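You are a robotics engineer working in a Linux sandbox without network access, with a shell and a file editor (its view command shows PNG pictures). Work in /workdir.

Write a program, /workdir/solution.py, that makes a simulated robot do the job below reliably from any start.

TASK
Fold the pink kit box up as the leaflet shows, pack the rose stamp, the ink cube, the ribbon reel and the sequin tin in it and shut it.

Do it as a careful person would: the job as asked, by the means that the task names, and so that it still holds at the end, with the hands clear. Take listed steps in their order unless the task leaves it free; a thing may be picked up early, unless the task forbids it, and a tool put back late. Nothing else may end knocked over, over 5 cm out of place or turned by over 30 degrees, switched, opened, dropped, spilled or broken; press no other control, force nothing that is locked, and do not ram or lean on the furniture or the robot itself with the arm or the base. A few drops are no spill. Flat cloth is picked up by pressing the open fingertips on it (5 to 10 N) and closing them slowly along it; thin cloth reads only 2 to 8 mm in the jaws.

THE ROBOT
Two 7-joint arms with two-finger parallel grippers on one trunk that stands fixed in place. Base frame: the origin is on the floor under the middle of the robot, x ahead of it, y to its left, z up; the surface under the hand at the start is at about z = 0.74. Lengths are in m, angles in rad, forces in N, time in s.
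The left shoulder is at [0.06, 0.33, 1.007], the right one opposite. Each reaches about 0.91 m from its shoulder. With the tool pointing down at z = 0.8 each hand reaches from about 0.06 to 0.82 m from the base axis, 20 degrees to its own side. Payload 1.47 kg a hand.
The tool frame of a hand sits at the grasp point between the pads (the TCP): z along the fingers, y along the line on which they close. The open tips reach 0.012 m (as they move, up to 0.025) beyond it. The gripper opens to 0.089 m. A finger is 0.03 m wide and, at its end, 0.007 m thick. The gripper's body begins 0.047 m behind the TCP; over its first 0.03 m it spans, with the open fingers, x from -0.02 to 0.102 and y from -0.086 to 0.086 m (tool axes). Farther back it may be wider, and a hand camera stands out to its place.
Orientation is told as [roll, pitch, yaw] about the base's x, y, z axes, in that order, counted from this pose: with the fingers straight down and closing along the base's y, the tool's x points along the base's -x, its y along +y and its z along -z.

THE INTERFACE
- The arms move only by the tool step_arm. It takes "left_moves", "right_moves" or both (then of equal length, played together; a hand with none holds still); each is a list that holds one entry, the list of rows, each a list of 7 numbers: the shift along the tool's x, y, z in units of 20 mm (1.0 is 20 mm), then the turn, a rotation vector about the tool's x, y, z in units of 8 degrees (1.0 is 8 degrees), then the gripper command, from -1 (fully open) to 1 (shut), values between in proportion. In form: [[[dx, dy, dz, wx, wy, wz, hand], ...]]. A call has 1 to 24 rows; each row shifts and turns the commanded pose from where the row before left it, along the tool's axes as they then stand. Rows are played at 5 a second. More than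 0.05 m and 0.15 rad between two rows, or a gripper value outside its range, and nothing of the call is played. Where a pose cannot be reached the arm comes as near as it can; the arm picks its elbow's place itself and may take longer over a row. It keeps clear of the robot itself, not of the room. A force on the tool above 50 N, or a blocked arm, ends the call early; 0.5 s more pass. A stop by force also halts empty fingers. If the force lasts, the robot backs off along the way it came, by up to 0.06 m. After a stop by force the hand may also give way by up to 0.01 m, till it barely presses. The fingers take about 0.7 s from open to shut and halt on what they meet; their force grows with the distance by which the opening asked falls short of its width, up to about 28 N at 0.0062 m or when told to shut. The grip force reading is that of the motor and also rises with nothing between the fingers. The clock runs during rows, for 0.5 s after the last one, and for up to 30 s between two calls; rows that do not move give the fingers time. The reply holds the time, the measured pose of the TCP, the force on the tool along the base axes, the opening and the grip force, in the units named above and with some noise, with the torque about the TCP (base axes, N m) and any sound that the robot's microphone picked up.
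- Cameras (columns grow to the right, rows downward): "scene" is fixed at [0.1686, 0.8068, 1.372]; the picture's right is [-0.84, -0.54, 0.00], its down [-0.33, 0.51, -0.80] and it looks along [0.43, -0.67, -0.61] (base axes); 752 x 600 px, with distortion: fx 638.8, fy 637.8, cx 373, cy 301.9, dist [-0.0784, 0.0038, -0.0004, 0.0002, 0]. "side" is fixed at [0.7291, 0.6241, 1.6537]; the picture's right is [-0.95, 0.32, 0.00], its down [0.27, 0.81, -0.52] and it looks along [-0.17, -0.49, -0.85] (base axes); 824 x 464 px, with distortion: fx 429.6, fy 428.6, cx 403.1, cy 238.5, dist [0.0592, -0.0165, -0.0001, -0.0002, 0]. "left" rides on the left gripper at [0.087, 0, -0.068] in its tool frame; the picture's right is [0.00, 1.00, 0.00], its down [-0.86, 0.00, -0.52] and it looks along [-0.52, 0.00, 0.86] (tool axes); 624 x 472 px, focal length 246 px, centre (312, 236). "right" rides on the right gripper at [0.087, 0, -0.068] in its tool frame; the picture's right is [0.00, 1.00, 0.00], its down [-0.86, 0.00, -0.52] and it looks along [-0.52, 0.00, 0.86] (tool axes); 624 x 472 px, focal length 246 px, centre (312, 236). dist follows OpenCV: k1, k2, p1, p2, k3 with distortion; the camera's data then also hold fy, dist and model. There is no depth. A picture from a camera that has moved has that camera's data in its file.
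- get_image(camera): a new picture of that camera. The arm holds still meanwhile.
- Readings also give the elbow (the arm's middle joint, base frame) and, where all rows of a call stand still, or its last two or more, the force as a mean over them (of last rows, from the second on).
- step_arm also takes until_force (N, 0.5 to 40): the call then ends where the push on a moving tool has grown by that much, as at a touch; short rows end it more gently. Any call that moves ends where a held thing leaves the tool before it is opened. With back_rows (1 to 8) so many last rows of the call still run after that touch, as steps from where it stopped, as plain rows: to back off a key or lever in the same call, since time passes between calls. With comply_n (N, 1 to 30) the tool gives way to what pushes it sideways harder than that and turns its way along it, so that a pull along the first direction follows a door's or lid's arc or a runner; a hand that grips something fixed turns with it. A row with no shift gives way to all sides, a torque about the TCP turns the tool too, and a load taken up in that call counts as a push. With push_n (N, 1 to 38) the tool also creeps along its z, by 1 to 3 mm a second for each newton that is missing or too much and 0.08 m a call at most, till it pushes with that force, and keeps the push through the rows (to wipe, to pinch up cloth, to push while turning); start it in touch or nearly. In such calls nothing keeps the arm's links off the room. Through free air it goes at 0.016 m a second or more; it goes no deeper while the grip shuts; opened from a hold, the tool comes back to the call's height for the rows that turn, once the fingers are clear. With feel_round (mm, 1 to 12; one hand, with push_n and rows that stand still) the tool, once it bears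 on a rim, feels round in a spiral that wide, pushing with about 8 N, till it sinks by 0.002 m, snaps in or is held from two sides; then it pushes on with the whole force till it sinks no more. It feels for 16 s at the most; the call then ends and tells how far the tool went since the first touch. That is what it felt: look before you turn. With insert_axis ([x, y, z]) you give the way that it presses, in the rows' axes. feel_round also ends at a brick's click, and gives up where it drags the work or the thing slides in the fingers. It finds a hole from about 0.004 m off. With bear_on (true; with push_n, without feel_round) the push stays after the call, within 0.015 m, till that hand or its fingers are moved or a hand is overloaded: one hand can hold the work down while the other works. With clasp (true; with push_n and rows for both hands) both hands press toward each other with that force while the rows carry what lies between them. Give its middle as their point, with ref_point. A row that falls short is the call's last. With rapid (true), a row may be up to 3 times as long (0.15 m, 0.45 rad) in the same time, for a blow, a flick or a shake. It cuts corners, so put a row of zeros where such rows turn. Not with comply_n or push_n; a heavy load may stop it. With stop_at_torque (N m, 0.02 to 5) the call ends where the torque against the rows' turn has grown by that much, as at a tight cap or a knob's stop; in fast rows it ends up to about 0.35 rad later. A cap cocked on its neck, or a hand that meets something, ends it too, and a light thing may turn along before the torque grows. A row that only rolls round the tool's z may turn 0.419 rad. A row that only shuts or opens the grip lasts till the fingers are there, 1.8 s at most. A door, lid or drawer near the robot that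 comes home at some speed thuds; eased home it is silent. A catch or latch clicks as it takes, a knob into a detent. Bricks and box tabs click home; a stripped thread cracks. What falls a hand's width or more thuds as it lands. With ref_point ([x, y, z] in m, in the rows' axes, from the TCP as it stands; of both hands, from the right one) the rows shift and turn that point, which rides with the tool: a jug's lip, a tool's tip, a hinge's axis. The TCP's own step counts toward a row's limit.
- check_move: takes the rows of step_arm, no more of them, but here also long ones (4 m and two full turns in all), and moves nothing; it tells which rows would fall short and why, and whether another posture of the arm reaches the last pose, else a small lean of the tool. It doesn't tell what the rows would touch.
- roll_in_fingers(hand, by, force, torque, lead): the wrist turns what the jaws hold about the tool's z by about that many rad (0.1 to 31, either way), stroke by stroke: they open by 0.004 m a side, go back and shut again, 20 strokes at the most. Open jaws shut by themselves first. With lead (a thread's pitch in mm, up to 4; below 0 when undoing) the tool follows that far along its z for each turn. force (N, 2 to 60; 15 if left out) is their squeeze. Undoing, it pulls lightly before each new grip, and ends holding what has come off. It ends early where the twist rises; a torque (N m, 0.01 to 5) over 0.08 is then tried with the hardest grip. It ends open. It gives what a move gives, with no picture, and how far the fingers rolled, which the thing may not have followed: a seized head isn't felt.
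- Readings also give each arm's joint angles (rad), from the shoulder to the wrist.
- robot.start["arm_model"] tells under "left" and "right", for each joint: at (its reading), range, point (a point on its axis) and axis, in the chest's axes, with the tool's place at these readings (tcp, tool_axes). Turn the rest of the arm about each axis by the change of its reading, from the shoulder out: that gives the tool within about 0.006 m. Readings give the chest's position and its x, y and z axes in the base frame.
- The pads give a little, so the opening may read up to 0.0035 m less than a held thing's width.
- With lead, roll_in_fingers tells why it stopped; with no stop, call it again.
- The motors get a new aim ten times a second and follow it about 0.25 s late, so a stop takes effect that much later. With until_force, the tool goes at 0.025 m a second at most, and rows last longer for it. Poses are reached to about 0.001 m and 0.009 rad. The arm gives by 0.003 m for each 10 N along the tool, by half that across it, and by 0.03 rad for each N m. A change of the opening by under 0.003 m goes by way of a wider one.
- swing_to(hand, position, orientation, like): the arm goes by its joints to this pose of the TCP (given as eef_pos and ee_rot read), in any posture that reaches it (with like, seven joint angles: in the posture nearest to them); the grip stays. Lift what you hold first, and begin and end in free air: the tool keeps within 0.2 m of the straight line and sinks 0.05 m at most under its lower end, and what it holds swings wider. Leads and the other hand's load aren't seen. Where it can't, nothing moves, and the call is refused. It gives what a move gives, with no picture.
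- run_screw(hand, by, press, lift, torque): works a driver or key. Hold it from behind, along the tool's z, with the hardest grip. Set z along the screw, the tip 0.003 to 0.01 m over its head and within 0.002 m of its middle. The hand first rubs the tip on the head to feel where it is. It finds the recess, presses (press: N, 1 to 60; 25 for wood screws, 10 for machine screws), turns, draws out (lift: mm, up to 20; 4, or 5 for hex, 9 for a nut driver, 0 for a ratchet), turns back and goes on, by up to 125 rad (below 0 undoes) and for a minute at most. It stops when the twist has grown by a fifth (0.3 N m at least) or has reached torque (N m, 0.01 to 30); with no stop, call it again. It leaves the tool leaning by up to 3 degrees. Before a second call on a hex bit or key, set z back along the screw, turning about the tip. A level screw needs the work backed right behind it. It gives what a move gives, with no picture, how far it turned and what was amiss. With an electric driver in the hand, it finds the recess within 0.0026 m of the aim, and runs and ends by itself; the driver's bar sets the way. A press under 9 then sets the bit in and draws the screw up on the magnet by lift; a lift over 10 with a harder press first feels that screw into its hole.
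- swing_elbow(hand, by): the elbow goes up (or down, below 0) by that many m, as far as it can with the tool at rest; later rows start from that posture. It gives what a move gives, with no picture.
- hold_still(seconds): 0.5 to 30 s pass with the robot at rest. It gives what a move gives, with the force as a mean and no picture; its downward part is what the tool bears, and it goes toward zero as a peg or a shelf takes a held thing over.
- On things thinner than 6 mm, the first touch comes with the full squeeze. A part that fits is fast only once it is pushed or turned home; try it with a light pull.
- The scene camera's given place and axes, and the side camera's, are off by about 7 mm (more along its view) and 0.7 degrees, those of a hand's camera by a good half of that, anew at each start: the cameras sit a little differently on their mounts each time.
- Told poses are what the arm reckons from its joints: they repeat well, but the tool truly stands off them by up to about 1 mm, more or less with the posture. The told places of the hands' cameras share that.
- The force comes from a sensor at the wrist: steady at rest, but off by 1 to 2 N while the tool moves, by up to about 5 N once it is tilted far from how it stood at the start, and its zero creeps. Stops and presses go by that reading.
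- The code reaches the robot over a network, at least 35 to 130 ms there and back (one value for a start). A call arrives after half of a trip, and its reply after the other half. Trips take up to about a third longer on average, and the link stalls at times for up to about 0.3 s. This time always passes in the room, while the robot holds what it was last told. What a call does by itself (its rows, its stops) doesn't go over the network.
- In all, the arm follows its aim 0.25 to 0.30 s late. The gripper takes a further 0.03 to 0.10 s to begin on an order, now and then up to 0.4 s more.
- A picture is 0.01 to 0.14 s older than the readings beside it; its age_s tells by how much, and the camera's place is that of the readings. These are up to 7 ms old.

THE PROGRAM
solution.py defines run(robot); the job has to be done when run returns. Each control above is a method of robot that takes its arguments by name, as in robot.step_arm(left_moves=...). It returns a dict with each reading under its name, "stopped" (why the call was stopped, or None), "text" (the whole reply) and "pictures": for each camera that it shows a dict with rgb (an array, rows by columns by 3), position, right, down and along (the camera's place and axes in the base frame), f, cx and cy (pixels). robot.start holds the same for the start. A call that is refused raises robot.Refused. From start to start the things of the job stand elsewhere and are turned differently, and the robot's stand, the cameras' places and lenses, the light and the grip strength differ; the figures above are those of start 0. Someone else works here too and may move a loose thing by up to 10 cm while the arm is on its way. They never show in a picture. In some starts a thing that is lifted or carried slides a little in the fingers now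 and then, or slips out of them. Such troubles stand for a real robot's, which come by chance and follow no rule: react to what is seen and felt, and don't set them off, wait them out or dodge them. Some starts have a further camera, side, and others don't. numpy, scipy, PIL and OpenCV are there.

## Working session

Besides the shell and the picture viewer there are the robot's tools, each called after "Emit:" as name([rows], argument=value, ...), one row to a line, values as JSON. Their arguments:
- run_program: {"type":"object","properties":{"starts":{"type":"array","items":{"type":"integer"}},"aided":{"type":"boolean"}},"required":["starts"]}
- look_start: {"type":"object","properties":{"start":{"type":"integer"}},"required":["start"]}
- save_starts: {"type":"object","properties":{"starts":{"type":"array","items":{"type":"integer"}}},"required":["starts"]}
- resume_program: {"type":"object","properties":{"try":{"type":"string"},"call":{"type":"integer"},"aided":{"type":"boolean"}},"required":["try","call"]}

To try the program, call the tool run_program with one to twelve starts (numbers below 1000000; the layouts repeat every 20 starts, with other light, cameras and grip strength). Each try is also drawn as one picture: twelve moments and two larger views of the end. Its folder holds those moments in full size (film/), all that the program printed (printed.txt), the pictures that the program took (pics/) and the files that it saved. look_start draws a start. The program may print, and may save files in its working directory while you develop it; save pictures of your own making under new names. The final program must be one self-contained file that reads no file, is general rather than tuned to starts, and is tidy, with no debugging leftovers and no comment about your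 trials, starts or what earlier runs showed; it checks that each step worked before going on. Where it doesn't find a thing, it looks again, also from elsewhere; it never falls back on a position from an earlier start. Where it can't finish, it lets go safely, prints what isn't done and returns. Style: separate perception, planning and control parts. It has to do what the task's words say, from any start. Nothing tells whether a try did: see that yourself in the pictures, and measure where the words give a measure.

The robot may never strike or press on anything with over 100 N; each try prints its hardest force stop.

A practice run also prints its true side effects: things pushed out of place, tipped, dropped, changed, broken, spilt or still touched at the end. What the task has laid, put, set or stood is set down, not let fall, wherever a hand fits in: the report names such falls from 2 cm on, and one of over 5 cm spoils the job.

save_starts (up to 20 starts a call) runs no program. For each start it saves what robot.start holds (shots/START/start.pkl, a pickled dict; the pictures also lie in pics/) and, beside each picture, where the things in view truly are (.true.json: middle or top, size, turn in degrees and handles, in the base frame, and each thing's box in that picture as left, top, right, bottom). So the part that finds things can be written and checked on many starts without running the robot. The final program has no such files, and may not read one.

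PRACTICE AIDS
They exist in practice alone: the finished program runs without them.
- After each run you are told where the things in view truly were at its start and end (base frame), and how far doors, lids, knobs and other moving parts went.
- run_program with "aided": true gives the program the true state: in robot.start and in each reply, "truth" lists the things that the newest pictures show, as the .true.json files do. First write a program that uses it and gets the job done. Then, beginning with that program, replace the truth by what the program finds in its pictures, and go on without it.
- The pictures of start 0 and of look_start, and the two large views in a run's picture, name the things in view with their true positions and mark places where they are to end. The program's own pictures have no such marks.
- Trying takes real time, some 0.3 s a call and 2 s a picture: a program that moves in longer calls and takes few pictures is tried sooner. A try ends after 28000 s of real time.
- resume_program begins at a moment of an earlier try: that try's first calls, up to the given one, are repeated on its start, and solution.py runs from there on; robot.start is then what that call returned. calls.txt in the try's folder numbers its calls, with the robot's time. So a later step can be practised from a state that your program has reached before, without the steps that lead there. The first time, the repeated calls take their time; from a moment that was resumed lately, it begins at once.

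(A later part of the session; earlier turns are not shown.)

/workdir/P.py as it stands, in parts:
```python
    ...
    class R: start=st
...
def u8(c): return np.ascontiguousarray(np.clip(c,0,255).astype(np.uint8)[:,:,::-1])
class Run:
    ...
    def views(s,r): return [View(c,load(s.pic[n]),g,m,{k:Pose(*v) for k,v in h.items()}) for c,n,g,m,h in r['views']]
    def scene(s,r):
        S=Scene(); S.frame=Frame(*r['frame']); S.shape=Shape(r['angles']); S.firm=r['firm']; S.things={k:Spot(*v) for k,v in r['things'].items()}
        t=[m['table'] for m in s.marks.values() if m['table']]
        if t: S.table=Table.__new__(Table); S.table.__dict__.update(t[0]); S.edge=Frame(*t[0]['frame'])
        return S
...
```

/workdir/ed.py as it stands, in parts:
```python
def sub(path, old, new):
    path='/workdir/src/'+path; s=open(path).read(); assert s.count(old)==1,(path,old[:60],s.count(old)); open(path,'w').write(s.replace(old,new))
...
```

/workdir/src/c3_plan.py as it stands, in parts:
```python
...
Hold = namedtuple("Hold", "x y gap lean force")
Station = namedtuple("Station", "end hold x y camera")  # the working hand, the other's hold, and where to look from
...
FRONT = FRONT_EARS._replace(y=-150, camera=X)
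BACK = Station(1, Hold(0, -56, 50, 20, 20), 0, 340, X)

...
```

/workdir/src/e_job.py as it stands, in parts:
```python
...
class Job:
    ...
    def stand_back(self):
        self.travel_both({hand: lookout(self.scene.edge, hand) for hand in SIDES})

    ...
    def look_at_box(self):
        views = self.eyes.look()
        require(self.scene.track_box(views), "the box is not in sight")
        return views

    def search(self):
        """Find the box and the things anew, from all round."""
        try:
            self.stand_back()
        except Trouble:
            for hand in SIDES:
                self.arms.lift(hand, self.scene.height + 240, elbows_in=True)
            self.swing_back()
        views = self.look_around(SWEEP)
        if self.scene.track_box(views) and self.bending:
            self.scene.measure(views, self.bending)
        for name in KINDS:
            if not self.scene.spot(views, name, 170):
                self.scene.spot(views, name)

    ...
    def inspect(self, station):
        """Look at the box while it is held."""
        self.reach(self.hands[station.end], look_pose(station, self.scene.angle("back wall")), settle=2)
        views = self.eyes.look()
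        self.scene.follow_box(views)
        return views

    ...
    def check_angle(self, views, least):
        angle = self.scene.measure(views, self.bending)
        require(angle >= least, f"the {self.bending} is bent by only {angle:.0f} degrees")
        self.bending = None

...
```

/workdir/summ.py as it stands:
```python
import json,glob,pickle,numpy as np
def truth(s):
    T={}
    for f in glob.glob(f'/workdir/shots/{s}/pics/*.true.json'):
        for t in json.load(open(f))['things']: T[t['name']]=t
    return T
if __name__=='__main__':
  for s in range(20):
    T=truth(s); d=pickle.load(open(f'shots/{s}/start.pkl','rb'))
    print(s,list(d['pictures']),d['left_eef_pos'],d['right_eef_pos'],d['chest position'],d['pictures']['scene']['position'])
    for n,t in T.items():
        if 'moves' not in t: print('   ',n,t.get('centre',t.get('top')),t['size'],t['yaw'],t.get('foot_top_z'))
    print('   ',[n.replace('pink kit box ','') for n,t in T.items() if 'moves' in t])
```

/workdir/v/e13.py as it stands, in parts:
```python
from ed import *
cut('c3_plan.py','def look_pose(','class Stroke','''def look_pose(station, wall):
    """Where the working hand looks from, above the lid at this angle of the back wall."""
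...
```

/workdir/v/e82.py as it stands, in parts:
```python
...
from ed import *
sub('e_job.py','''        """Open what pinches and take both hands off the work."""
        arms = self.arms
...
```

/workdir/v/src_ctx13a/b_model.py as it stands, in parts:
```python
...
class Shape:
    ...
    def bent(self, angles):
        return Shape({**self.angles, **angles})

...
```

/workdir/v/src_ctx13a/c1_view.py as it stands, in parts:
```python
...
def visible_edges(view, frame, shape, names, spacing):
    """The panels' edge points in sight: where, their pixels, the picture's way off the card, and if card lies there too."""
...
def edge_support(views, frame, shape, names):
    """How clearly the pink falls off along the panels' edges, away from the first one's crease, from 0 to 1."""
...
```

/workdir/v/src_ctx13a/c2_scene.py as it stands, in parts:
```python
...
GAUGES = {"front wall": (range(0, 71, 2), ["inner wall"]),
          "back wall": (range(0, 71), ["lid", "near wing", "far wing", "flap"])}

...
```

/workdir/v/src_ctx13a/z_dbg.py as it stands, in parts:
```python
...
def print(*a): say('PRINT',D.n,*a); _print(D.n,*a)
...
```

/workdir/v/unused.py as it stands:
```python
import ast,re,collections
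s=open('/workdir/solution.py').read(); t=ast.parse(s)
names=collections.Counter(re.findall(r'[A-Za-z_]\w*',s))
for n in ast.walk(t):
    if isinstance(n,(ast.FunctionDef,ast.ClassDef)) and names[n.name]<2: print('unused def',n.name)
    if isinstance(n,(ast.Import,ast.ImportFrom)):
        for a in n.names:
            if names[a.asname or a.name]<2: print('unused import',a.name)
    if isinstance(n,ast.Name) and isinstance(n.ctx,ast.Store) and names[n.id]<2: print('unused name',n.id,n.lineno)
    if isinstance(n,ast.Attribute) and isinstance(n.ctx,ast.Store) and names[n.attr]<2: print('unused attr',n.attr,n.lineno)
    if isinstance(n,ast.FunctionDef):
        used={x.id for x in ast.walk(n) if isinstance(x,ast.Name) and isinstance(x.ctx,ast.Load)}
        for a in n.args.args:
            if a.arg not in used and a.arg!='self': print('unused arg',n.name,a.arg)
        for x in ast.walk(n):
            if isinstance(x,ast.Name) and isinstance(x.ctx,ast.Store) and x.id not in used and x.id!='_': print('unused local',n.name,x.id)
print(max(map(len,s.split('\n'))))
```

```bash
cd /workdir && cut -c1-200 runs/082_start102/log.txt | head -120
```

```text
STEP 10 raise the back wall call 265 t 0
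 266 release/lift l 2.5,40.2,31.7 g59.7/0 F0.8,-1.1,3.6 b394,-80,1 IW=91 WT=88 FW=89 LS=89 RS=89 RFE=90 LBE=85 RBE=84
  [266] stopped in row 8 (left hand): the held thing left the tool; the commanded pose is now the measured one
 267 release/lift l -2.7,43.2,96.4 g60.0/0 F-0.5,-0.5,-0.6  
 268 travel_both/travel l -3.3,111.9,99.5 g72.0/0 F-0.3,-0.4,-0.4  
 269 travel_both/travel l -0.1,254.6,105.6 g87.3/0 F-0.0,-0.5,-0.3  
 270 travel_both/travel l 0.3,339.8,110.1 g87.3/0 F0.1,-0.5,-0.1  
 271 travel_both/travel r -1.8,-59.3,72.9 g32.1/0 F0.1,-0.4,0.0  
 272 travel_both/travel r -0.7,-44.1,79.3 g50.1/0 F0.2,-0.0,-0.2  
FIT 274 393.3,-79.5,1.3 q0.99 err -0.7,0.5,0.3 
 275 reach/travel r -0.4,-44.5,79.4 g50.1/0 F0.4,-0.0,-0.2  
 276 raise_back/take_station r -0.8,-44.2,11.3 g50.1/0 F-0.4,-0.4,0.2  
 277 take_station/bear_down r -0.7,-44.0,7.7 g52.5/5 F-1.0,2.7,19.0  
 278 take_station/bear_down r -0.9,-44.0,7.6 g51.9/6 F-2.1,-3.6,21.1  
 279 take_station/bear_down r -1.1,-44.0,7.8 g52.5/7 F1.1,1.3,20.1  
 280 take_station/bear_down r -1.0,-44.0,7.7 g52.5/6 F-0.7,-1.6,20.3  
 281 reach/travel l 0.7,340.2,110.1 g87.3/0 F-0.1,-0.4,-0.1  
FIT 283 392.9,-79.5,1.2 q0.99 err -1.1,0.5,0.2 
 284 reach/travel l -110.4,296.5,70.4 g44.7/0 F-0.6,-0.5,-0.7  
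 285 reach/travel l -121.6,294.6,13.5 g45.3/0 F-0.6,-0.5,-0.6  
 286 raise_back l -112.6,255.3,52.2 g45.3/0 F-1.4,0.2,-1.2 b395,-81,1 LID=8
 287 raise_back l -112.2,242.9,86.3 g45.3/0 F-1.2,0.6,-0.9  LID=13
 288 raise_back l -112.7,49.9,197.5 g45.3/0 F-0.6,0.3,-0.9  BW=89 LID=10 LBE=90
PRINT 289 Could not raise the back wall: TEST back wall
 290 let_go/lift l -111.9,49.5,249.7 g44.7/0 F-0.7,-0.4,-0.6  BW=28 LID=-2 LBE=85
 291 let_go/lift r 2.0,-42.1,24.7 g49.5/0 F-0.3,0.4,1.5  
  [291] stopped in row 5 (right hand): the held thing left the tool; the commanded pose is now the measured one
 292 let_go/lift r -1.1,-44.9,247.6 g49.5/0 F-0.3,-0.1,-0.7  
 293 travel_both/travel l -84.8,124.2,246.1 g63.3/0 F-0.7,-0.4,-0.8  
 294 travel_both/travel l -72.6,161.2,243.8 g72.9/0 F-0.5,-0.8,-0.3  
 295 travel_both/travel l -37.5,265.9,237.9 g88.8/0 F0.1,-0.5,-0.2  
 296 travel_both/travel l 6.9,388.0,229.8 g88.8/0 F-0.2,-0.4,-0.2  
 297 travel_both/travel l 11.7,399.0,229.0 g88.8/0 F-0.3,-0.5,0.0  
 298 travel_both/travel r -1.5,-162.1,236.8 g88.8/0 F0.1,-0.0,0.1  
 299 travel_both/travel r -1.7,-239.4,230.0 g88.8/0 F0.4,0.6,0.1  
 300 search/look_around l 11.5,399.0,229.4 g88.8/0 F-0.0,-0.4,0.1 r -0.9,-240.2,230.3 g88.8/0 F0.3,0.4,0.1  
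 301 search/look_around l 11.4,398.9,229.4 g88.8/0 F-0.2,-0.4,0.0 r -1.1,-240.1,229.8 g88.8/0 F0.0,0.2,-0.2  
 302 search/look_around l 12.0,399.0,230.2 g88.8/0 F-0.2,-0.2,0.0 r -1.2,-240.3,230.2 g88.8/0 F0.3,-0.3,-0.4  
 303 search/look_around l 11.2,398.9,229.7 g88.8/0 F-0.3,-0.6,0.0 r -1.4,-239.7,229.6 g88.8/0 F0.3,0.6,-0.3  
 304 search/look_around l 11.5,399.2,229.5 g88.8/0 F-0.1,-0.5,-0.3 r -1.3,-239.8,229.7 g88.8/0 F0.1,0.3,-0.2  
 305 search/look_around l 11.5,398.9,229.2 g88.8/0 F-0.1,-0.6,0.1 r -1.4,-240.2,229.5 g88.8/0 F0.1,0.2,0.2  
 306 search/look_around l 11.5,399.4,229.4 g88.8/0 F-0.1,-0.4,-0.2 r -1.3,-240.2,229.5 g88.8/0 F0.1,0.3,-0.1  
 307 search/look_around l 11.5,399.3,229.5 g88.8/0 F-0.2,-0.5,-0.2 r -1.3,-240.2,229.4 g88.8/0 F-0.3,0.3,-0.2  
 308 SWING left -23.0,360.0,1291.0 off -0.4,-0.1,-0.7
 309 SWING right -23.1,-359.0,1291.0 off -0.2,0.1,-0.4
 312 search/look_around l 12.2,399.6,229.7 g88.8/0 F-0.1,-0.5,-0.1 r -1.0,-240.5,230.1 g88.8/0 F0.0,0.1,-0.1  
 313 search/look_around l 12.1,399.5,230.3 g88.8/0 F-0.1,-0.6,0.0 r -1.0,-240.6,229.8 g88.8/0 F0.0,0.5,-0.1  
 314 search/look_around l 12.4,399.6,230.0 g88.8/0 F-0.0,-0.5,-0.1 r -1.0,-240.4,229.9 g88.8/0 F0.2,0.7,0.1  
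 317 search/look_around l 12.1,399.4,229.9 g88.8/0 F-0.0,-0.6,-0.2 r -1.0,-240.8,229.7 g88.8/0 F0.2,0.5,-0.1  
 318 search/look_around l 12.0,399.3,229.8 g88.8/0 F-0.1,-0.4,0.0 r -0.8,-240.0,230.0 g88.8/0 F-0.2,0.2,-0.2  
 319 search/look_around l 12.1,399.3,229.8 g88.8/0 F-0.0,-0.5,0.0 r -0.8,-240.1,229.9 g88.8/0 F0.3,0.2,0.1  
 320 SWING left -24.7,331.1,1292.0 off -0.4,0.0,-0.6
FIT 322 393.6,-79.6,1.3 q1.00 err -1.4,1.4,0.3 
MEASURE 322 back wall 28.0 true 28.4
SPOT 322 rose stamp 368.5,-420.0 err 1.5,-2.0 1
SPOT 322 ink cube 622.5,265.5 err 0.5,-1.5 -3
SPOT 322 ribbon reel 700.0,-310.5 err 0.0,0.5 0
SPOT 322 sequin tin 450.5,345.5 err 0.5,0.5 0
 323 travel_both/travel l 3.5,356.7,212.3 g88.8/0 F-0.1,-0.3,-0.2  
 324 travel_both/travel l 0.6,339.5,204.5 g88.8/0 F-0.0,-0.4,0.0  
 325 travel_both/travel r -0.4,-58.6,92.8 g49.5/0 F-0.2,0.2,0.1  
 326 travel_both/travel r -0.8,-43.1,80.5 g49.5/0 F0.0,0.2,-0.1  
FIT 328 394.1,-80.7,1.4 q0.99 err -0.9,0.3,0.4 
 329 reach/travel r -0.8,-43.4,80.4 g49.5/0 F0.0,0.3,0.2  
 330 raise_back/take_station r -0.8,-42.4,12.5 g49.5/0 F0.4,0.1,0.0  
 331 take_station/bear_down r -1.2,-42.6,7.7 g50.7/3 F0.6,3.9,14.9  
 332 take_station/bear_down r -0.8,-42.4,7.3 g52.5/6 F-2.0,-1.3,21.7  
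 333 take_station/bear_down r -1.5,-42.6,7.3 g51.9/6 F0.5,0.9,20.1  
 334 reach/travel l 0.1,340.8,204.7 g88.8/0 F0.1,-0.3,-0.1  
FIT 336 393.3,-80.6,1.4 q1.00 err -1.7,0.4,0.4 
 337 reach/travel l -92.1,286.1,156.9 g44.7/0 F-0.5,-0.5,-0.5  
 338 reach/travel l -112.7,277.1,96.9 g44.7/0 F-0.5,-0.5,-0.6  
 339 raise_back l -112.4,226.0,118.5 g44.7/0 F-0.6,-0.5,-0.7  
 340 raise_back l -112.8,48.6,199.4 g45.3/0 F-0.8,0.1,-0.8  BW=90 LID=9 LBE=90
 342 raise_back l -112.7,59.3,199.9 g44.7/0 F-0.2,-0.3,-0.4  BW=89 LID=7
 343 raise_back l -112.3,285.3,122.6 g44.7/0 F-0.5,-0.6,-0.8  BW=38 LBE=85
 344 release/lift r -0.7,-43.2,8.1 g49.5/1 F0.8,-0.0,2.3  
  [344] stopped in row 3 (right hand): the held thing left the tool; the commanded pose is now the measured one
 345 release/lift r -0.0,-43.6,99.1 g49.5/0 F-0.0,-0.1,-0.4  LID=-1
 346 travel_both/travel r -1.9,-208.2,208.5 g88.5/0 F-0.1,-0.1,-0.1  
 347 travel_both/travel r -2.1,-239.3,230.3 g88.5/0 F0.0,0.2,0.1  
 348 travel_both/travel l -112.5,285.1,123.4 g44.7/0 F-0.5,-0.4,-0.4  
 349 travel_both/travel l -67.9,326.9,167.7 g67.2/0 F-0.6,-0.7,-0.3  
 350 travel_both/travel l -4.1,386.5,214.6 g88.8/0 F-0.2,-0.6,-0.1  
 351 travel_both/travel l 14.1,400.3,230.8 g88.8/0 F-0.2,-0.3,0.0  
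FIT 353 393.5,-78.9,1.5 q0.98 err -1.5,2.1,0.5 
MEASURE 353 back wall 70.0 true 38.2
PRINT 353 DONE t 639
```

```bash
cd /workdir && grep -H "MEASURE.*back wall" runs/07[7-9]*/log.txt runs/08*/log.txt; cat P.py; cat src/c1_view.py
```

```text
runs/077_start102/log.txt:MEASURE 298 back wall 42.0 true 37.4
runs/078_start102/log.txt:MEASURE 299 back wall 39.0 true 37.3
runs/078_start102/log.txt:MEASURE 397 back wall 39.0 true 38.9
runs/079_start102/log.txt:MEASURE 300 back wall 39.0 true 37.4
runs/080_start111/log.txt:MEASURE 308 back wall 36.0 true 37.4
runs/080_start129/log.txt:MEASURE 354 back wall 41.0 true 37.5
runs/080_start200/log.txt:MEASURE 356 back wall 40.0 true 36.6
runs/080_start204/log.txt:MEASURE 410 back wall 40.0 true 34.9
runs/080_start214/log.txt:MEASURE 475 back wall 41.0 true 37.1
runs/080_start215/log.txt:MEASURE 383 back wall 40.0 true 37.1
runs/080_start217/log.txt:MEASURE 309 back wall 40.0 true 37.5
runs/080_start218/log.txt:MEASURE 352 back wall 40.0 true 37.4
runs/081_start102/log.txt:MEASURE 320 back wall 36.0 true 35.0
runs/081_start102/log.txt:MEASURE 355 back wall 34.0 true 37.8
runs/082_start102/log.txt:MEASURE 322 back wall 28.0 true 28.4
runs/082_start102/log.txt:MEASURE 353 back wall 70.0 true 38.2
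# dev: load the perception parts
import glob,pickle,json,time,sys
src=''.join(open(f'/workdir/src/{n}').read() for n in sorted(__import__('os').listdir('/workdir/src')) if n[0] in 'abc' or n.startswith(('d_','e_')))
exec(compile(src,'src','exec'))
from vz import load,tile
from summ import truth
np.set_printoptions(precision=2,suppress=True,linewidth=200)
def start_views(s,cams=('left','right')):
    st=pickle.load(open(f'/workdir/shots/{s}/start.pkl','rb'))
    class R: start=st
    A=Arms(R); hands={h:A.pose(h) for h in SIDES}
    return [View(c,st['pictures'][c],white_balance(st['pictures'][c]),np.zeros(6),hands) for c in cams if c in st['pictures']]
def survey_views(run):
    log,z=pickle.load(open(f'/workdir/runs/{run}/views.pkl','rb'))
    gains={}; mounts={}; V=[]
    for c,p,h in log:
        gains.setdefault(c,white_balance(p)); mounts.setdefault(c,np.zeros(6))
        V.append(View(c,p,gains[c],mounts[c],{k:Pose(*v) for k,v in h.items()}))
    f=search_box(V[:2],Shape({}),z)
    f,q=fit_box(V[2:10],f,Shape({})); f,q=fit_box(V[2:10],f,Shape({}),mounts=[mounts[h] for h in SIDES])
    return V,f,q
def u8(c): return np.ascontiguousarray(np.clip(c,0,255).astype(np.uint8)[:,:,::-1])
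class Run:
    def __init__(s,pre):
        s.dir=sorted(glob.glob(f'/workdir/runs/{pre}*'))[0]; s.log,s.marks=pickle.load(open(s.dir+'/log.pkl','rb'))
        calls=[int(l.split()[0]) for l in open(s.dir+'/calls.txt') if 'get_image' in l]
        pics=sorted(glob.glob(s.dir+'/pics/*.png'),key=lambda p:int(p.split('/')[-1].split('_')[0]))
        s.pic=dict(zip(calls[::-1],pics[::-1]))
    def views(s,r): return [View(c,load(s.pic[n]),g,m,{k:Pose(*v) for k,v in h.items()}) for c,n,g,m,h in r['views']]
    def scene(s,r):
        S=Scene(); S.frame=Frame(*r['frame']); S.shape=Shape(r['angles']); S.firm=r['firm']; S.things={k:Spot(*v) for k,v in r['things'].items()}
        t=[m['table'] for m in s.marks.values() if m['table']]
        if t: S.table=Table.__new__(Table); S.table.__dict__.update(t[0]); S.edge=Frame(*t[0]['frame'])
        return S
    def at(s,n,kind=None,arg=None): return [r for r in s.log if r['n']==n and kind in(None,r['kind']) and (arg is None or r['args'][0]==arg)][0]
# =============================================================================
# Perception: pictures
# =============================================================================

CARD_COLOUR = np.exp([0.30, 0.0, 0.06])
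PINK = np.float32([0.63, -1.0, 0.37])  # reads zero on grey and on wood
GREEN = np.float32([-1.0, 0.7, 0.7])  # reads near zero on pink and on wood
IS_CARD = 0.11  # pink over brightness


def white_balance(picture):
    """Gains that give the card, the largest pink thing in sight, its own colour."""
    pixels = cv2.blur(picture["rgb"].astype(np.float32) + 1, (5, 5)).reshape(-1, 3)
    red, green, blue = pixels.T
    card = pixels[(red * blue > 1.3 * green ** 2) & (red > 1.1 * blue) & (red > 60) & (red < 250)]
    if len(card) < 300:
        return np.ones(3)
    return CARD_COLOUR / np.median(card / card[:, 1:2], axis=0)


def balanced(rgb, gains):
    """The picture with the gains applied; an overexposed channel is at least as bright as the others."""
    colours = (rgb * gains).astype(np.float32)
    return np.where(rgb > 248, colours.max(axis=-1, keepdims=True), colours)


class View:
    """A picture with its camera's place. mount corrects that: a shift and a turn in the camera's axes."""

    BLOCK = 4  # pixels

    def __init__(self, camera, picture, gains, mount, hands):
        self.mount = mount
        self.told_eye = 1000 * np.asarray(picture["position"], float)
        self.told_axes = np.column_stack([picture[name] for name in ("right", "down", "along")])
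        self.focal = vec(picture["f"], picture.get("fy", picture["f"]))
        self.centre = vec(picture["cx"], picture["cy"]) - 0.5
        self.radial = np.asarray(picture.get("dist", (0, 0)))[:2]
        self.rgb = cv2.GaussianBlur(balanced(picture["rgb"], gains) + 1, (0, 0), 0.7)
        self.clear = self._blocks_clear_of(hands, camera)

    def _blocks_clear_of(self, hands, camera):
        blocks = grid((1.5, 1.5), self.rgb.shape[1::-1], self.BLOCK, 1.0)
        rays = (blocks - [*self.centre, 0]) / [*self.focal, 1] @ self.told_axes.T
        clear = np.ones(rays.shape[:2], bool)
        for hand, pose in hands.items():
            for low, high in hand_boxes(pose.gap)[:-1 if hand == camera else None]:
                enter, leave = crossing((self.eye - pose.tcp) @ pose.axes, rays @ pose.axes, low - 4, high + 4)
                clear &= enter.clip(0) > leave
        return np.pad(clear[1:-1, 1:-1], 1)

    @property
    def eye(self):
        return self.told_eye + self.told_axes @ self.mount[:3]

    def project(self, points):
        local = (points - self.eye) @ (self.told_axes @ turn(self.mount[3:], 1.0))
        flat = np.where(local[..., 2:] > 1, local[..., :2], 9.0) / np.maximum(local[..., 2:], 1)
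        square = np.minimum((flat ** 2).sum(axis=-1, keepdims=True), 1.5)
        return flat * (1 + self.radial[0] * square + self.radial[1] * square ** 2) * self.focal + self.centre

    def colours(self, pixels):
        return cv2.remap(self.rgb, pixels.astype(np.float32), None, cv2.INTER_LINEAR, borderMode=cv2.BORDER_REPLICATE)

    def shows(self, pixels):
        """Which pixels lie in the picture with neither hand in the way."""
        blocks = (pixels // self.BLOCK).clip(0, vec(*self.clear.shape) - 1).astype(int)
        return self.clear[blocks[..., 0], blocks[..., 1]]

    def from_above(self, points):
        """The colours at a grid of points, and which of them are really seen."""
        pixels = self.project(points)
        return self.colours(pixels), self.shows(pixels)


def pinkness(colours):
    return colours @ PINK / (colours.mean(axis=-1) + 5)


def tint(colours):
    """Red over green, blue over green and brightness, as logarithms."""
    red, green, blue = np.moveaxis(np.log(colours + 8), -1, 0)
    return np.stack([red - green, blue - green, green], axis=-1)


def is_wood(colours):
    return (np.abs(tint(colours)[..., 1] + 0.28) < 0.16) & (np.abs(pinkness(colours)) < 0.06)


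# =============================================================================
# Perception: the box
# =============================================================================

WORKSPACE = vec(100, -760), vec(1060, 760)


def search_box(views, shape, table):
    """The frame, to some mm, in which most of the shape falls on pink."""
    cell, reach = 6.0, 64
    points = shape.surface(12)
    levels = np.round(points[:, 2] / 20) * 20
    votes = {}
    for level in np.unique(levels):
        seen = [view.from_above(grid(*WORKSPACE, cell, table + max(level, CARD))) for view in views]
        vote = sum(np.where(pinkness(colours) > IS_CARD, 1.0, -1.0) * shown for colours, shown in seen)
        votes[level] = np.pad(vote / np.maximum(sum(shown for _, shown in seen), 1), reach).astype(np.float32)
    best = []
    for yaw in np.arange(-180.0, 180.0, 2.5):
        cells = np.round(points @ turn(Z, yaw).T / cell).astype(int)[:, :2] + reach
        score = 0
        for level, vote in votes.items():
            stencil = np.zeros((2 * reach + 1,) * 2, np.float32)
            np.add.at(stencil, tuple(cells[levels == level].T), 1)
            score = score + cv2.matchTemplate(vote, stencil, cv2.TM_CCORR)
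        best.append((score.max(), yaw, np.unravel_index(score.argmax(), score.shape)))
    _, yaw, at = max(best)
    return Frame([*(WORKSPACE[0] + cell * np.array(at)), table], wrap(yaw, 180), 1 if -90 <= yaw < 90 else -1)


def visible_edges(view, frame, shape, names, spacing):
    """The panels' edge points in sight: where, their pixels, the picture's way off the card, and if card lies there too."""
    eye = frame.to_local(view.eye)
    points, along, off = shape.edges(names, eye, spacing)
    pixels, ahead, beside = (view.project(frame.to_base(p)) for p in (points, points + along, points + off))
    normals = unit((ahead - pixels)[:, ::-1] * (1, -1) + 1e-9)
    scale = ((beside - pixels) * normals).sum(axis=1, keepdims=True)
    normals, scale = normals * np.sign(scale), np.abs(scale).clip(0.01)
    seen = (scale[:, 0] > 0.15) & view.shows(pixels) & (shape.first_hit(eye, points - off) > 0.99)
    on_card = np.isfinite(np.minimum(*(shape.first_hit(eye, points + off * step / scale) for step in (1.5, 4))))
    return points[seen], pixels[seen], normals[seen], on_card[seen]


def pink_profiles(view, pixels, normals, steps):
    colours = view.colours(pixels[:, None] + steps[:, None] * normals[:, None])
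    return colours @ PINK, pinkness(colours)


def match_outline(view, frame, shape, firm, reach):
    """Pair outline points that lie on the table or on firm panels with the nearby pixels where the pink ends.

    Also returns how many should have been found, which leaves out those where the picture is washed out.
    """
    parts = []
    for names, highest in (([name for name in PANELS if name not in firm], 2 * CARD), (firm, np.inf)):
        if names:
            points, pixels, normals, on_card = visible_edges(view, frame, shape, names, 6)
            parts.append(np.hstack([points, pixels, normals])[~on_card & (points[:, 2] < highest)])
    points, pixels, normals = np.hsplit(np.vstack(parts), [3, 5])
    if not len(points):
        return points, pixels, normals, 0
    steps = np.arange(-reach - 3, reach + 3.1, 0.5)
    pink, share = pink_profiles(view, pixels, normals, steps)
    inside, outside, fall = pink[:, :-12], pink[:, 12:], pink[:, 4:-8] - pink[:, 8:-4]
    ends = (share[:, :-12] > IS_CARD) & (outside < 0.5 * inside)
    peak = (fall * ends).argmax(axis=1)[:, None]
    weights = (fall - 0.5 * np.take_along_axis(fall, peak, 1)).clip(1e-6) * (np.abs(np.arange(fall.shape[1]) - peak) < 6)
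    found = pixels + normals * (weights @ steps[6:-6] / weights.sum(axis=1))[:, None]
    good = ends.any(axis=1)
    washed_out = view.colours((pixels - 3 * normals)[None])[0].min(axis=1) > 215
    return points[good], found[good], normals[good], (good | ~washed_out).sum()


MOUNT_DOUBT = vec(4, 4, 5, 0.4, 0.4, 0.4)


def fit_box(views, frame, shape, firm=(), mounts=()):
    """Refine the frame, and the given camera mounts, on the outline.

    Also returns the share of the outline that fits, and whether that part fixes the frame in both directions.
    """
    told = np.ravel(mounts)

    def moved(change):
        for mount, values in zip(mounts, change[3:].reshape(-1, 6)):
            mount[:] = values
        return Frame(frame.origin + change[:3] * (X + Y), frame.yaw + change[2], frame.lid_side)

    def misses(change):
        trial = moved(change)
        return np.concatenate([((view.project(trial.to_base(points)) - found) * normals).sum(axis=1)
                               for view, (points, found, normals, _) in zip(views, matches)])

    def costs(change):
        miss = misses(change)
        doubt = np.r_[10, 10, 3, np.tile(MOUNT_DOUBT / 3, len(mounts))]
        return np.r_[miss / (1 + (miss / tolerance) ** 2) ** 0.4, change / doubt]

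    change = np.r_[0, 0, 0, told]
    for reach, tolerance in ((16, 5), (8, 2), (5, 1), (4, 0.7)):
        matches = [match_outline(view, moved(change), shape, firm, reach) for view in views]
        change = optimize.least_squares(costs, change).x
    miss = misses(change)
    ways = unit(np.transpose([misses(change + step) - miss for step in np.eye(len(change))[:2]]) + 1e-9)[np.abs(miss) < 3.0]
    fixed = len(ways) > 27 and np.linalg.eigvalsh(ways.T @ ways)[0] > 3
    return moved(change), len(miss) / max(sum(match[3] for match in matches), 25), fixed


def edge_support(views, frame, shape, names):
    """How clearly the pink falls off along the panels' edges, away from the first one's crease, from 0 to 1."""
    total, count = 0.0, 8
    (axes, shift), panel = shape.placing[names[0]], PANELS[names[0]]
    for view in views:
        points, pixels, normals, _ = visible_edges(view, frame, shape, names, 5)
        moving = ((points - shift) @ axes - panel.hinge) @ panel.out > 1
        if moving.any():
            pink, share = pink_profiles(view, pixels[moving], normals[moving], vec(-2.5, -1.0, 1.0))
            fall = (pink[:, 1] - pink[:, 2]) / pink.max(axis=1).clip(1)
            total += (fall.clip(0, 1) * (share[:, 0] > IS_CARD)).sum()
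            count += moving.sum()
    return total / count


def lid_gap(view, frame):
    """How far card shows above the front wall, in a picture taken level with its top."""
    x, z = np.meshgrid(np.arange(-50, 51, 5), np.arange(54, 100))
    colours = view.colours(view.project(frame.to_base(np.dstack([x, np.full(x.shape, -80), z]))))
    return (np.median(pinkness(colours), axis=1) > IS_CARD).sum()
```

```bash
cd /workdir && cat > v/bw.py <<'EOF'
exec(open('/workdir/P.py').read())
ims=[]
for d in sorted(glob.glob('runs/07[7-9]*')+glob.glob('runs/08*')):
    try: R=Run(d[5:])
    except Exception as e: continue
    for r in R.log:
        if r['kind']=='measure' and r['args'][0]=='back wall':
            S=R.scene(r); V=R.views(r); t=r['T']['pink kit box back wall']['now']
            A=list(range(0,71,2)); sup=[edge_support(V,S.frame,S.shape.bent({'back wall':a}),['back wall',*GAUGES['back wall'][1]]) for a in A]
            print(d[5:],r['n'],t,' '.join(f'{100*x:2.0f}' for x in sup))
            if d[5:8]=='082' and r['n']>340:
                for v in V:
                    im=u8(v.rgb)
                    for a,c in((38,(0,255,0)),(70,(255,0,0))):
                        p=visible_edges(v,S.frame,S.shape.bent({'back wall':a}),['back wall',*GAUGES['back wall'][1]],5)[1]
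                        for q in p: cv2.circle(im,tuple(np.round(q).astype(int)),1,c,-1)
                    ims.append(im)
cv2.imwrite('v/a.png',np.hstack(ims))
EOF
./py v/bw.py
```

```text
077_start102 298 37.4  0  0  0  0  0  0  0  0  0  0  0  0  0  0  0  0  0  2 10  0  4  8  3  2  1  2  2  2  3  3  4  5  5  6  6  7
078_start102 299 37.3  0  0  0  0  0  0  0  0  0  0  0  0  0  0  0  0  0  2  9  0  6  7  3  1  1  2  2  2  3  4  4  5  5  6  6  7
078_start102 397 38.9  0  0  0  0  0  0  0  0  0  0  0  0  0  0  0  1  2  3  6 14 14 17 10  8  6 11  4  3  2  2  2  2  2  2  1  1
079_start102 300 37.4  0  0  0  0  0  0  0  0  0  0  0  0  0  0  0  0  0  1 10  0  4  6  3  2  2  2  2  3  3  4  4  5  5  6  7  7
080_start111 308 37.4  0  0  0  0  0  1  1  1  1  1  1  3  5  3  3  4  5  8  9  5  5  5  3  2  3  4  4  5  5  5  6  6  6  7  8  8
080_start129 354 37.5  1  0  0  1  0  1  1  1  1  1  1  1  1  1  2  2  3  8  8  9 15 16  0  0  0  1  0  0  1  2  2  3  4  5  6  7
080_start200 356 36.6  1  1  1  1  1  1  1  1  1  1  2  2  2  3  3  4  5  7 15 10 16  8  7  3  2  2  2  2  4  3  3  4  5  5  6  7
080_start204 410 34.9  1  1  1  1  1  1  1  1  1  1  1  2  2  2  2  3  4  7 15  9 17  0  0  0  1  0  0  0  2  2  2  5  4  4  5  6
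080_start214 475 37.1  0  0  0  0  0  0  1  1  1  1  1  1  1  1  2  2  3  9  7  7 13 28  0  0  1  0  0  0  1  1  1  2  3  4  5  5
080_start215 383 37.1  1  0  1  1  0  1  1  1  1  1  1  1  1  2  2  2  3 10  7  8 15  0  0  0  1  1  1  0  1  2  2  3  4  5  5  6
080_start217 309 37.5  0  0  0  0  0  0  0  0  1  1  1  1  1  1  1  1  2  2  4  6  9  0  0  1  0  0  1  0  1  1  2  2  3  3  4  5
080_start218 352 37.4  1  1  0  0  1  1  1  1  1  1  1  1  1  2  2  2  3  8  7  9 16  0  0  0  1  0  0  0  1  2  2  5  3  5  5  6
081_start102 320 35.0  2  2  2  2  2  2  2  2  2  2  2  2  3  3  4  6  7 10 11 10  8  7  5  5  6  5  4  3  3  3  2  2  2  3  3  3
081_start102 355 37.8  2  3  3  3  3  3  3  2  2  2  3  3  3  4  7  9 10 12 10 12  9 10 10  9  7  6  6  6  7  6  6  7  8  9  8  7
082_start102 322 28.4  1  1  1  2  2  3  2  1  1  1  2  2  3  5 12  6  5  8  3  5  1  1  1  1  1  2  1  2  3  3  4  5  6  7  7  8
082_start102 353 38.2  0  0  0  0  0  0  0  0  0  0  0  0  0  0  0  0  0  0  0  0  0  0  1  1  1  1  2  2  3  3  4  4  5  6  6  7
```

View /workdir/v/a.png

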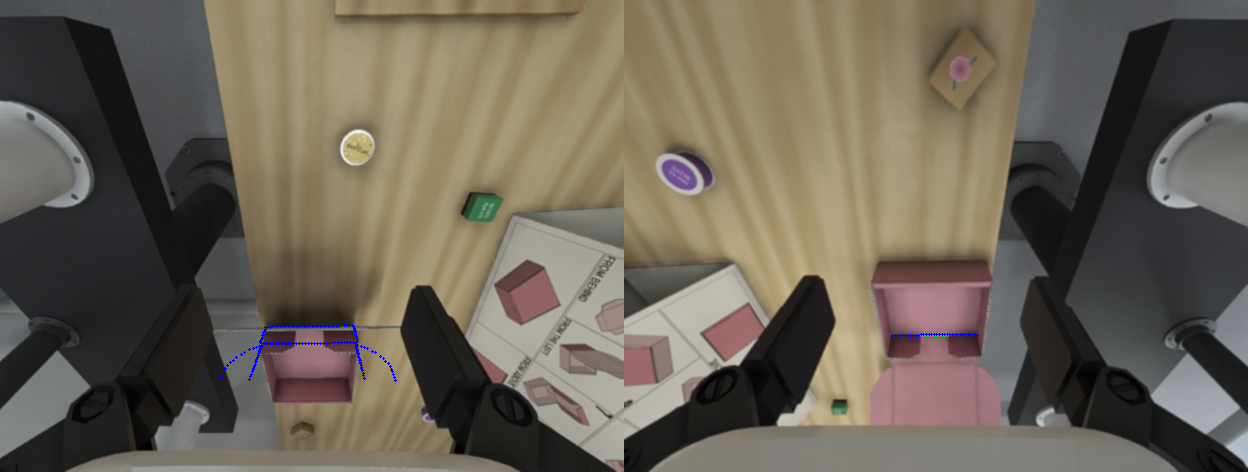

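```bash
cd /workdir && cat > v/e83.py <<'EOF'
import sys; sys.path.insert(0,'/workdir')
from ed import *
sub('e_job.py','''        self.stand_back()
        self.check_angle(self.look_at_box(), 28)
''','''        self.check_angle(self.inspect(BACK), 28)
''')
sub('c3_plan.py','BACK = Station(1, Hold(0, -56, 50, 20, 20), 0, 340, X)','BACK = Station(1, Hold(0, -56, 50, 20, 20), 0, 210, X)')
EOF
./py v/e83.py && ./py mk.py last=12 from=071_start102:10
```

```text
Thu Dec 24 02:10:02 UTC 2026
071_start102 resume at call 265
1874 lines
```

Emit:
resume_program(try="071_start102", call=265, aided=true)

```text
start 102: the program ran to its end; ended at 598 s after 59 calls; force stops 0; side effects: kit box lid is still touched; picture: runs/083_start102/film.png
truly, at the start (base frame, m): pink kit box middle [0.489, -0.114, 0.741], turned -11.0 degrees; rose stamp middle [0.367, -0.418, 0.751], turned -129.0 degrees; pink kit box inside top [0.489, -0.113, 0.743], turned -11.0 degrees; ink cube middle [0.622, 0.267, 0.75], turned -94.0 degrees; ribbon reel middle [0.7, -0.311, 0.75], turned 133.0 degrees; sequin tin middle [0.45, 0.303, 0.751], turned 160.0 degrees; pink kit box left lid wing middle [0.433, 0.128, 0.741], turned to 0.0 degrees (shut 90.0, open 0.0); pink kit box left back ear middle [0.402, 0.018, 0.741], turned to 0.0 degrees (shut 90.0, open 0.0); pink kit box left front ear middle [0.36, -0.207, 0.741], turned to -0.0 degrees (shut 90.0, open 0.0); pink kit box front wall middle [0.468, -0.227, 0.741], turned to -0.0 degrees (shut 90.0, open 0.0); pink kit box wall top middle [0.462, -0.256, 0.741], turned to -0.0 degrees (shut 90.0, open 0.0); pink kit box inner wall middle [0.457, -0.284, 0.741], turned to -0.0 degrees (shut 90.0, open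 0.0); pink kit box lid middle [0.53, 0.106, 0.741], turned to 0.0 degrees (shut 90.0, open 0.0); pink kit box left side middle [0.381, -0.094, 0.741], turned to 0.0 degrees (shut 90.0, open 0.0); pink kit box back wall middle [0.51, -0.002, 0.741], turned to -0.0 degrees (shut 90.0, open 0.0); pink kit box lid flap middle [0.55, 0.209, 0.741], turned to 0.0 degrees (shut 90.0, open 0.0)
truly, at the end (base frame, m): pink kit box middle [0.394, -0.066, 0.787], turned 2.0 degrees; rose stamp middle [0.367, -0.418, 0.751], turned -129.0 degrees; pink kit box inside top [0.394, -0.064, 0.788], turned 2.0 degrees; ink cube middle [0.622, 0.267, 0.75], turned -94.0 degrees; ribbon reel middle [0.7, -0.311, 0.75], turned 133.0 degrees; sequin tin middle [0.45, 0.345, 0.751], turned 160.0 degrees; pink kit box lid middle [0.388, 0.146, 0.741], turned to 0.2 degrees (shut 90.0, open 0.0); pink kit box back wall middle [0.391, 0.036, 0.741], turned to 30.8 degrees (shut 90.0, open 0.0); pink kit box left back ear middle [0.336, 0.022, 0.764], turned to 84.0 degrees (shut 90.0, open 0.0); pink kit box left lid wing middle [0.288, 0.146, 0.742], turned to 0.6 degrees (shut 90.0, open 0.0); pink kit box right back ear middle [0.447, 0.025, 0.764], turned to 83.7 degrees (shut 90.0, open 0.0); pink kit box right lid wing middle [0.466, 0.151, 0.761], turned to 93.0 degrees (shut 90.0, open 0.0); pink kit box lid flap middle [0.385, 0.25, 0.742], turned to 0.1 degrees (shut 90.0, open 0.0); pink kit box left side middle [0.31, -0.055, 0.809], turned to 89.2 degrees (shut 90.0, open 0.0); pink kit box right side middle [0.478, -0.05, 0.809], turned to 89.1 degrees (shut 90.0, open 0.0); pink kit box inner wall middle [0.396, -0.123, 0.852], turned to 91.3 degrees (shut 90.0, open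 0.0)
truly, parts that move: pink kit box left lid wing turns from 90 (shut) to 0 (open) degrees: 0 at the start, -0.1 to 0.6 on the way, 0.6 at the end; pink kit box left back ear turns from 90 (shut) to 0 (open) degrees: 0 at the start, 0 to 89.6 on the way, 84 at the end; pink kit box left front ear turns from 90 (shut) to 0 (open) degrees: -0 at the start, -0 to 89.6 on the way, 89.6 at the end; pink kit box front wall turns from 90 (shut) to 0 (open) degrees: -0 at the start, -0 to 89.4 on the way, 89.4 at the end; pink kit box wall top turns from 90 (shut) to 0 (open) degrees: -0 at the start, -0 to 87.9 on the way, 87.9 at the end; pink kit box inner wall turns from 90 (shut) to 0 (open) degrees: -0 at the start, -0 to 91.3 on the way, 91.3 at the end; pink kit box lid turns from 90 (shut) to 0 (open) degrees: 0 at the start, -1 to 13 on the way, 0.2 at the end; pink kit box left side turns from 90 (shut) to 0 (open) degrees: 0 at the start, 0 to 89.3 on the way, 89.2 at the end
324 DONE t 597
```

```bash
cd /workdir && cut -c1-170 runs/083_start102/log.txt | head -60; sed -i "s/d\[5:8\]=='082' and r\['n'\]>340/d[5:8]==sys.argv[1]/; s/glob.glob('runs\/07\[7-9\]\*')+glob.glob('runs\/08\*')/glob.glob('runs\/'+sys.argv[1]+'*')/" v/bw.py && ./py v/bw.py 083
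```

```text
STEP 10 raise the back wall call 265 t 0
 266 release/lift l 2.5,40.2,31.7 g59.7/0 F0.8,-1.1,3.6 b394,-80,1 IW=91 WT=88 FW=89 LS=89 RS=89 RFE=90 LBE=85 RBE=84
  [266] stopped in row 8 (left hand): the held thing left the tool; the commanded pose is now the measured one
 267 release/lift l -2.7,43.2,96.4 g60.0/0 F-0.5,-0.5,-0.6  
 268 travel_both/travel l -2.7,43.1,96.3 g60.0/0 F-0.4,-0.4,-0.5  
 269 travel_both/travel l -0.0,157.4,105.5 g87.3/0 F0.4,-0.1,-0.4  
 270 travel_both/travel l 0.2,210.5,109.6 g87.3/0 F-0.2,-0.5,-0.1  
 271 travel_both/travel r -2.4,-59.7,72.9 g32.1/0 F-0.4,-0.1,-0.1  
 272 travel_both/travel r -0.4,-44.4,79.5 g50.1/0 F0.4,-0.2,0.0  
FIT 274 393.1,-79.4,1.3 q0.99 err -0.9,0.6,0.3 LFE=90
 275 reach/travel r -1.0,-44.2,79.5 g50.1/0 F0.2,-0.2,0.0  
 276 raise_back/take_station r -0.6,-44.3,11.2 g50.1/0 F0.1,-0.0,-0.1  
 277 take_station/bear_down r -0.8,-43.5,7.7 g51.9/5 F-1.5,1.9,18.8  
 278 take_station/bear_down r -1.1,-43.4,7.6 g52.5/5 F-0.1,-0.8,19.2  
 279 reach/travel l -0.0,209.7,109.9 g87.3/0 F-0.0,-0.5,-0.3  
FIT 281 393.0,-79.5,1.2 q0.99 err -1.0,0.5,0.2 
 282 reach/travel l -102.3,279.1,71.1 g45.3/0 F-0.6,-0.4,-0.7  
 283 reach/travel l -120.7,294.1,13.3 g45.3/0 F-0.6,-0.4,-0.5  
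 284 raise_back l -111.9,255.0,51.7 g45.6/0 F-1.9,0.0,-1.0  LID=8
 285 raise_back l -112.2,243.1,86.1 g45.6/1 F-1.4,0.6,-1.1  LID=13
 286 raise_back l -112.5,49.1,197.2 g45.6/0 F-0.7,0.2,-0.9  BW=90 LID=10 LBE=90
 288 raise_back l -112.0,60.4,197.9 g45.6/0 F-1.0,-0.3,-0.6  LID=7
 289 raise_back l -112.3,286.1,121.7 g45.3/0 F-0.7,-0.6,-0.7  BW=38 LBE=85
 290 reach/travel l 1.0,209.3,230.0 g88.5/0 F-0.2,-0.7,-0.2  LID=-0
 291 reach/travel l 1.0,209.7,230.5 g88.5/0 F-0.1,-0.4,-0.2  
 292 SWING left 30.1,348.0,1303.1 off 0.1,0.2,-0.1
FIT 294 392.1,-79.9,1.3 q0.97 err -1.9,0.1,0.3 
MEASURE 294 back wall 37.0 true 37.5
STEP 11 fold the lid's far wing in call 294 t 530
 295 release/lift r 0.5,-43.3,8.5 g50.1/0 F0.7,-0.7,2.0  
  [295] stopped in row 3 (right hand): the held thing left the tool; the commanded pose is now the measured one
 296 release/lift r 0.5,-43.8,98.7 g50.1/0 F0.0,0.3,0.1  
 297 travel_both/travel l 24.3,268.3,229.6 g88.5/0 F-0.2,-0.6,-0.1  
 298 travel_both/travel l 45.1,320.3,229.9 g88.5/0 F-0.3,-0.4,-0.2  
 299 travel_both/travel l 45.1,320.2,230.0 g88.5/0 F-0.2,-0.6,-0.3  
 300 travel_both/travel r 0.2,-43.1,79.3 g50.1/0 F0.1,0.4,0.0  
FIT 302 393.3,-80.0,1.4 q0.99 err -0.7,0.0,0.4 
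 303 reach/travel r -17.1,101.8,78.7 g88.8/0 F0.5,-0.3,-0.7  
 304 reach/travel r -24.0,175.1,79.9 g88.8/0 F0.3,0.5,-0.4  
 305 fold/take_station r -24.8,175.2,11.2 g88.8/0 F-0.1,0.1,-0.3 b394,-67,1 tilt30 BW=31
 306 take_station/bear_down r -24.9,175.5,8.2 g89.0/0 F0.1,4.1,18.7 b394,-67,1 tilt31 
 307 take_station/bear_down r -24.9,175.5,7.8 g89.0/0 F-3.9,-4.9,31.6  
 308 take_station/bear_down r -25.5,175.5,7.9 g89.0/0 F-0.5,2.2,30.6  
 309 take_station/bear_down r -25.6,175.6,7.8 g89.0/1 F-0.4,-1.4,32.3  
 310 reach/travel l 45.0,320.3,109.8 g88.5/0 F-0.2,-0.5,-0.1  
FIT 312 393.2,-79.4,1.3 q0.99 err -0.8,-12.4,0.3 
 313 reach/travel l 86.2,232.5,9.0 g88.5/0 F-0.0,-0.6,0.0  
 314 get_under/touch l 86.7,231.6,3.0 g88.5/0 F-0.4,-0.6,0.3  
 315 fold/get_under l 77.9,232.8,3.9 g89.0/1 F7.8,-0.8,-0.5  
 316 fold/get_under l 65.4,234.0,30.8 g89.0/1 F10.0,2.2,2.4 b394,-66,2 tilt31 RW=42
 317 fold/get_under l 85.2,277.0,3.3 g88.8/0 F-0.1,0.0,0.6  RW=16
 318 fold/get_under l 66.1,276.8,19.4 g88.8/0 F4.7,-0.4,-2.0  RW=41
 319 fold l 27.9,276.5,16.7 g45.6/0 F0.5,0.9,4.5  RW=154
 321 fold l 45.8,276.9,55.2 g45.3/0 F-0.0,-0.3,-0.2  RW=93
 322 reach/travel l 45.0,320.3,109.9 g88.8/0 F0.1,-0.4,-0.2  
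FIT 324 393.5,-78.5,1.7 q0.97 err -0.5,-12.5,-0.3 
MEASURE 324 far wing 92.0 true 93.0
PRINT 324 DONE t 597
083_start102 294 37.5  2  2  2  2  2  2  2  2  2  2  2  3  5  6  6  6  7  9 12 14  9  5  4  3  4  4  4  3  3  3  2  2  3  4  5  6
```

View /workdir/v/a.png

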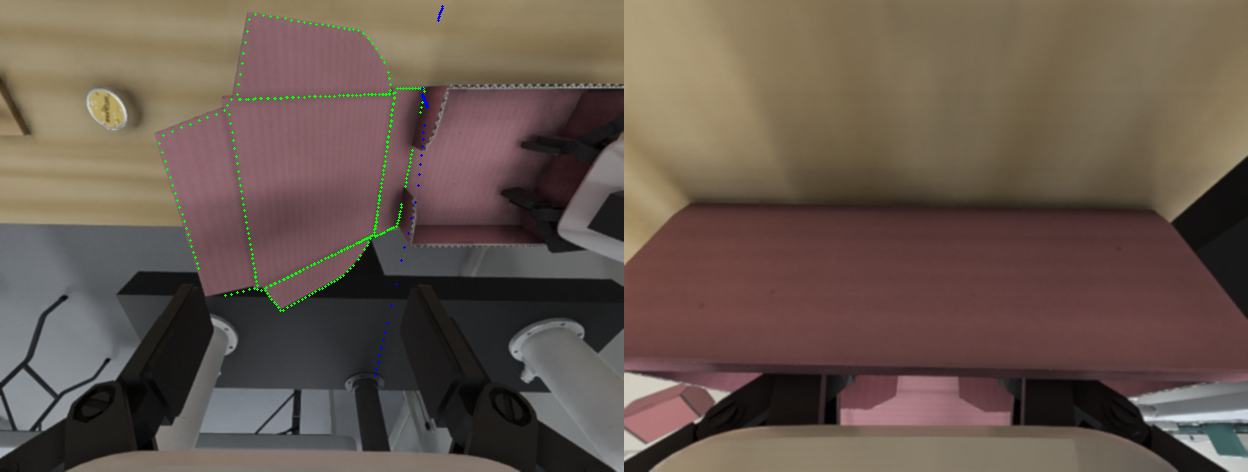

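```bash
cd /workdir && cat > v/e84.py <<'EOF'
import sys; sys.path.insert(0,'/workdir')
from ed import *
sub('c2_scene.py','"back wall": (range(0, 71), ','"back wall": (range(0, 56), ')
EOF
./py v/e84.py && ./py mk.py final && ./py v/unused.py && cp solution.py v/final_084.py && cp -r src v/src_ctx14a && grep -nE "print\(|open\(|truth|pickle|TODO|debug" solution.py; ls runs | sed 's/.*start//' | sort -n | uniq | tr '\n' ' '
```

```text
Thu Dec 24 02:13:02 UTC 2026
1787 lines
142
1773:            print(f"Could not {what}: {failure}")
1784:            print("Not done: " + "; ".join(what for what, _ in steps[number:]) + ".")
1786:    print("The box is folded, packed and shut.")
0 7 11 25 28 29 30 37 40 43 45 47 49 50 57 59 61 63 64 68 69 70 73 74 75 77 88 97 100 102 105 106 107 111 112 115 116 118 119 123 129 130 133 200 201 204 206 208 214 215 216 217 218 220 221 222 223 224 225 226 227 228 229 230 231 232 233 234 235 237 238 239 252 
```

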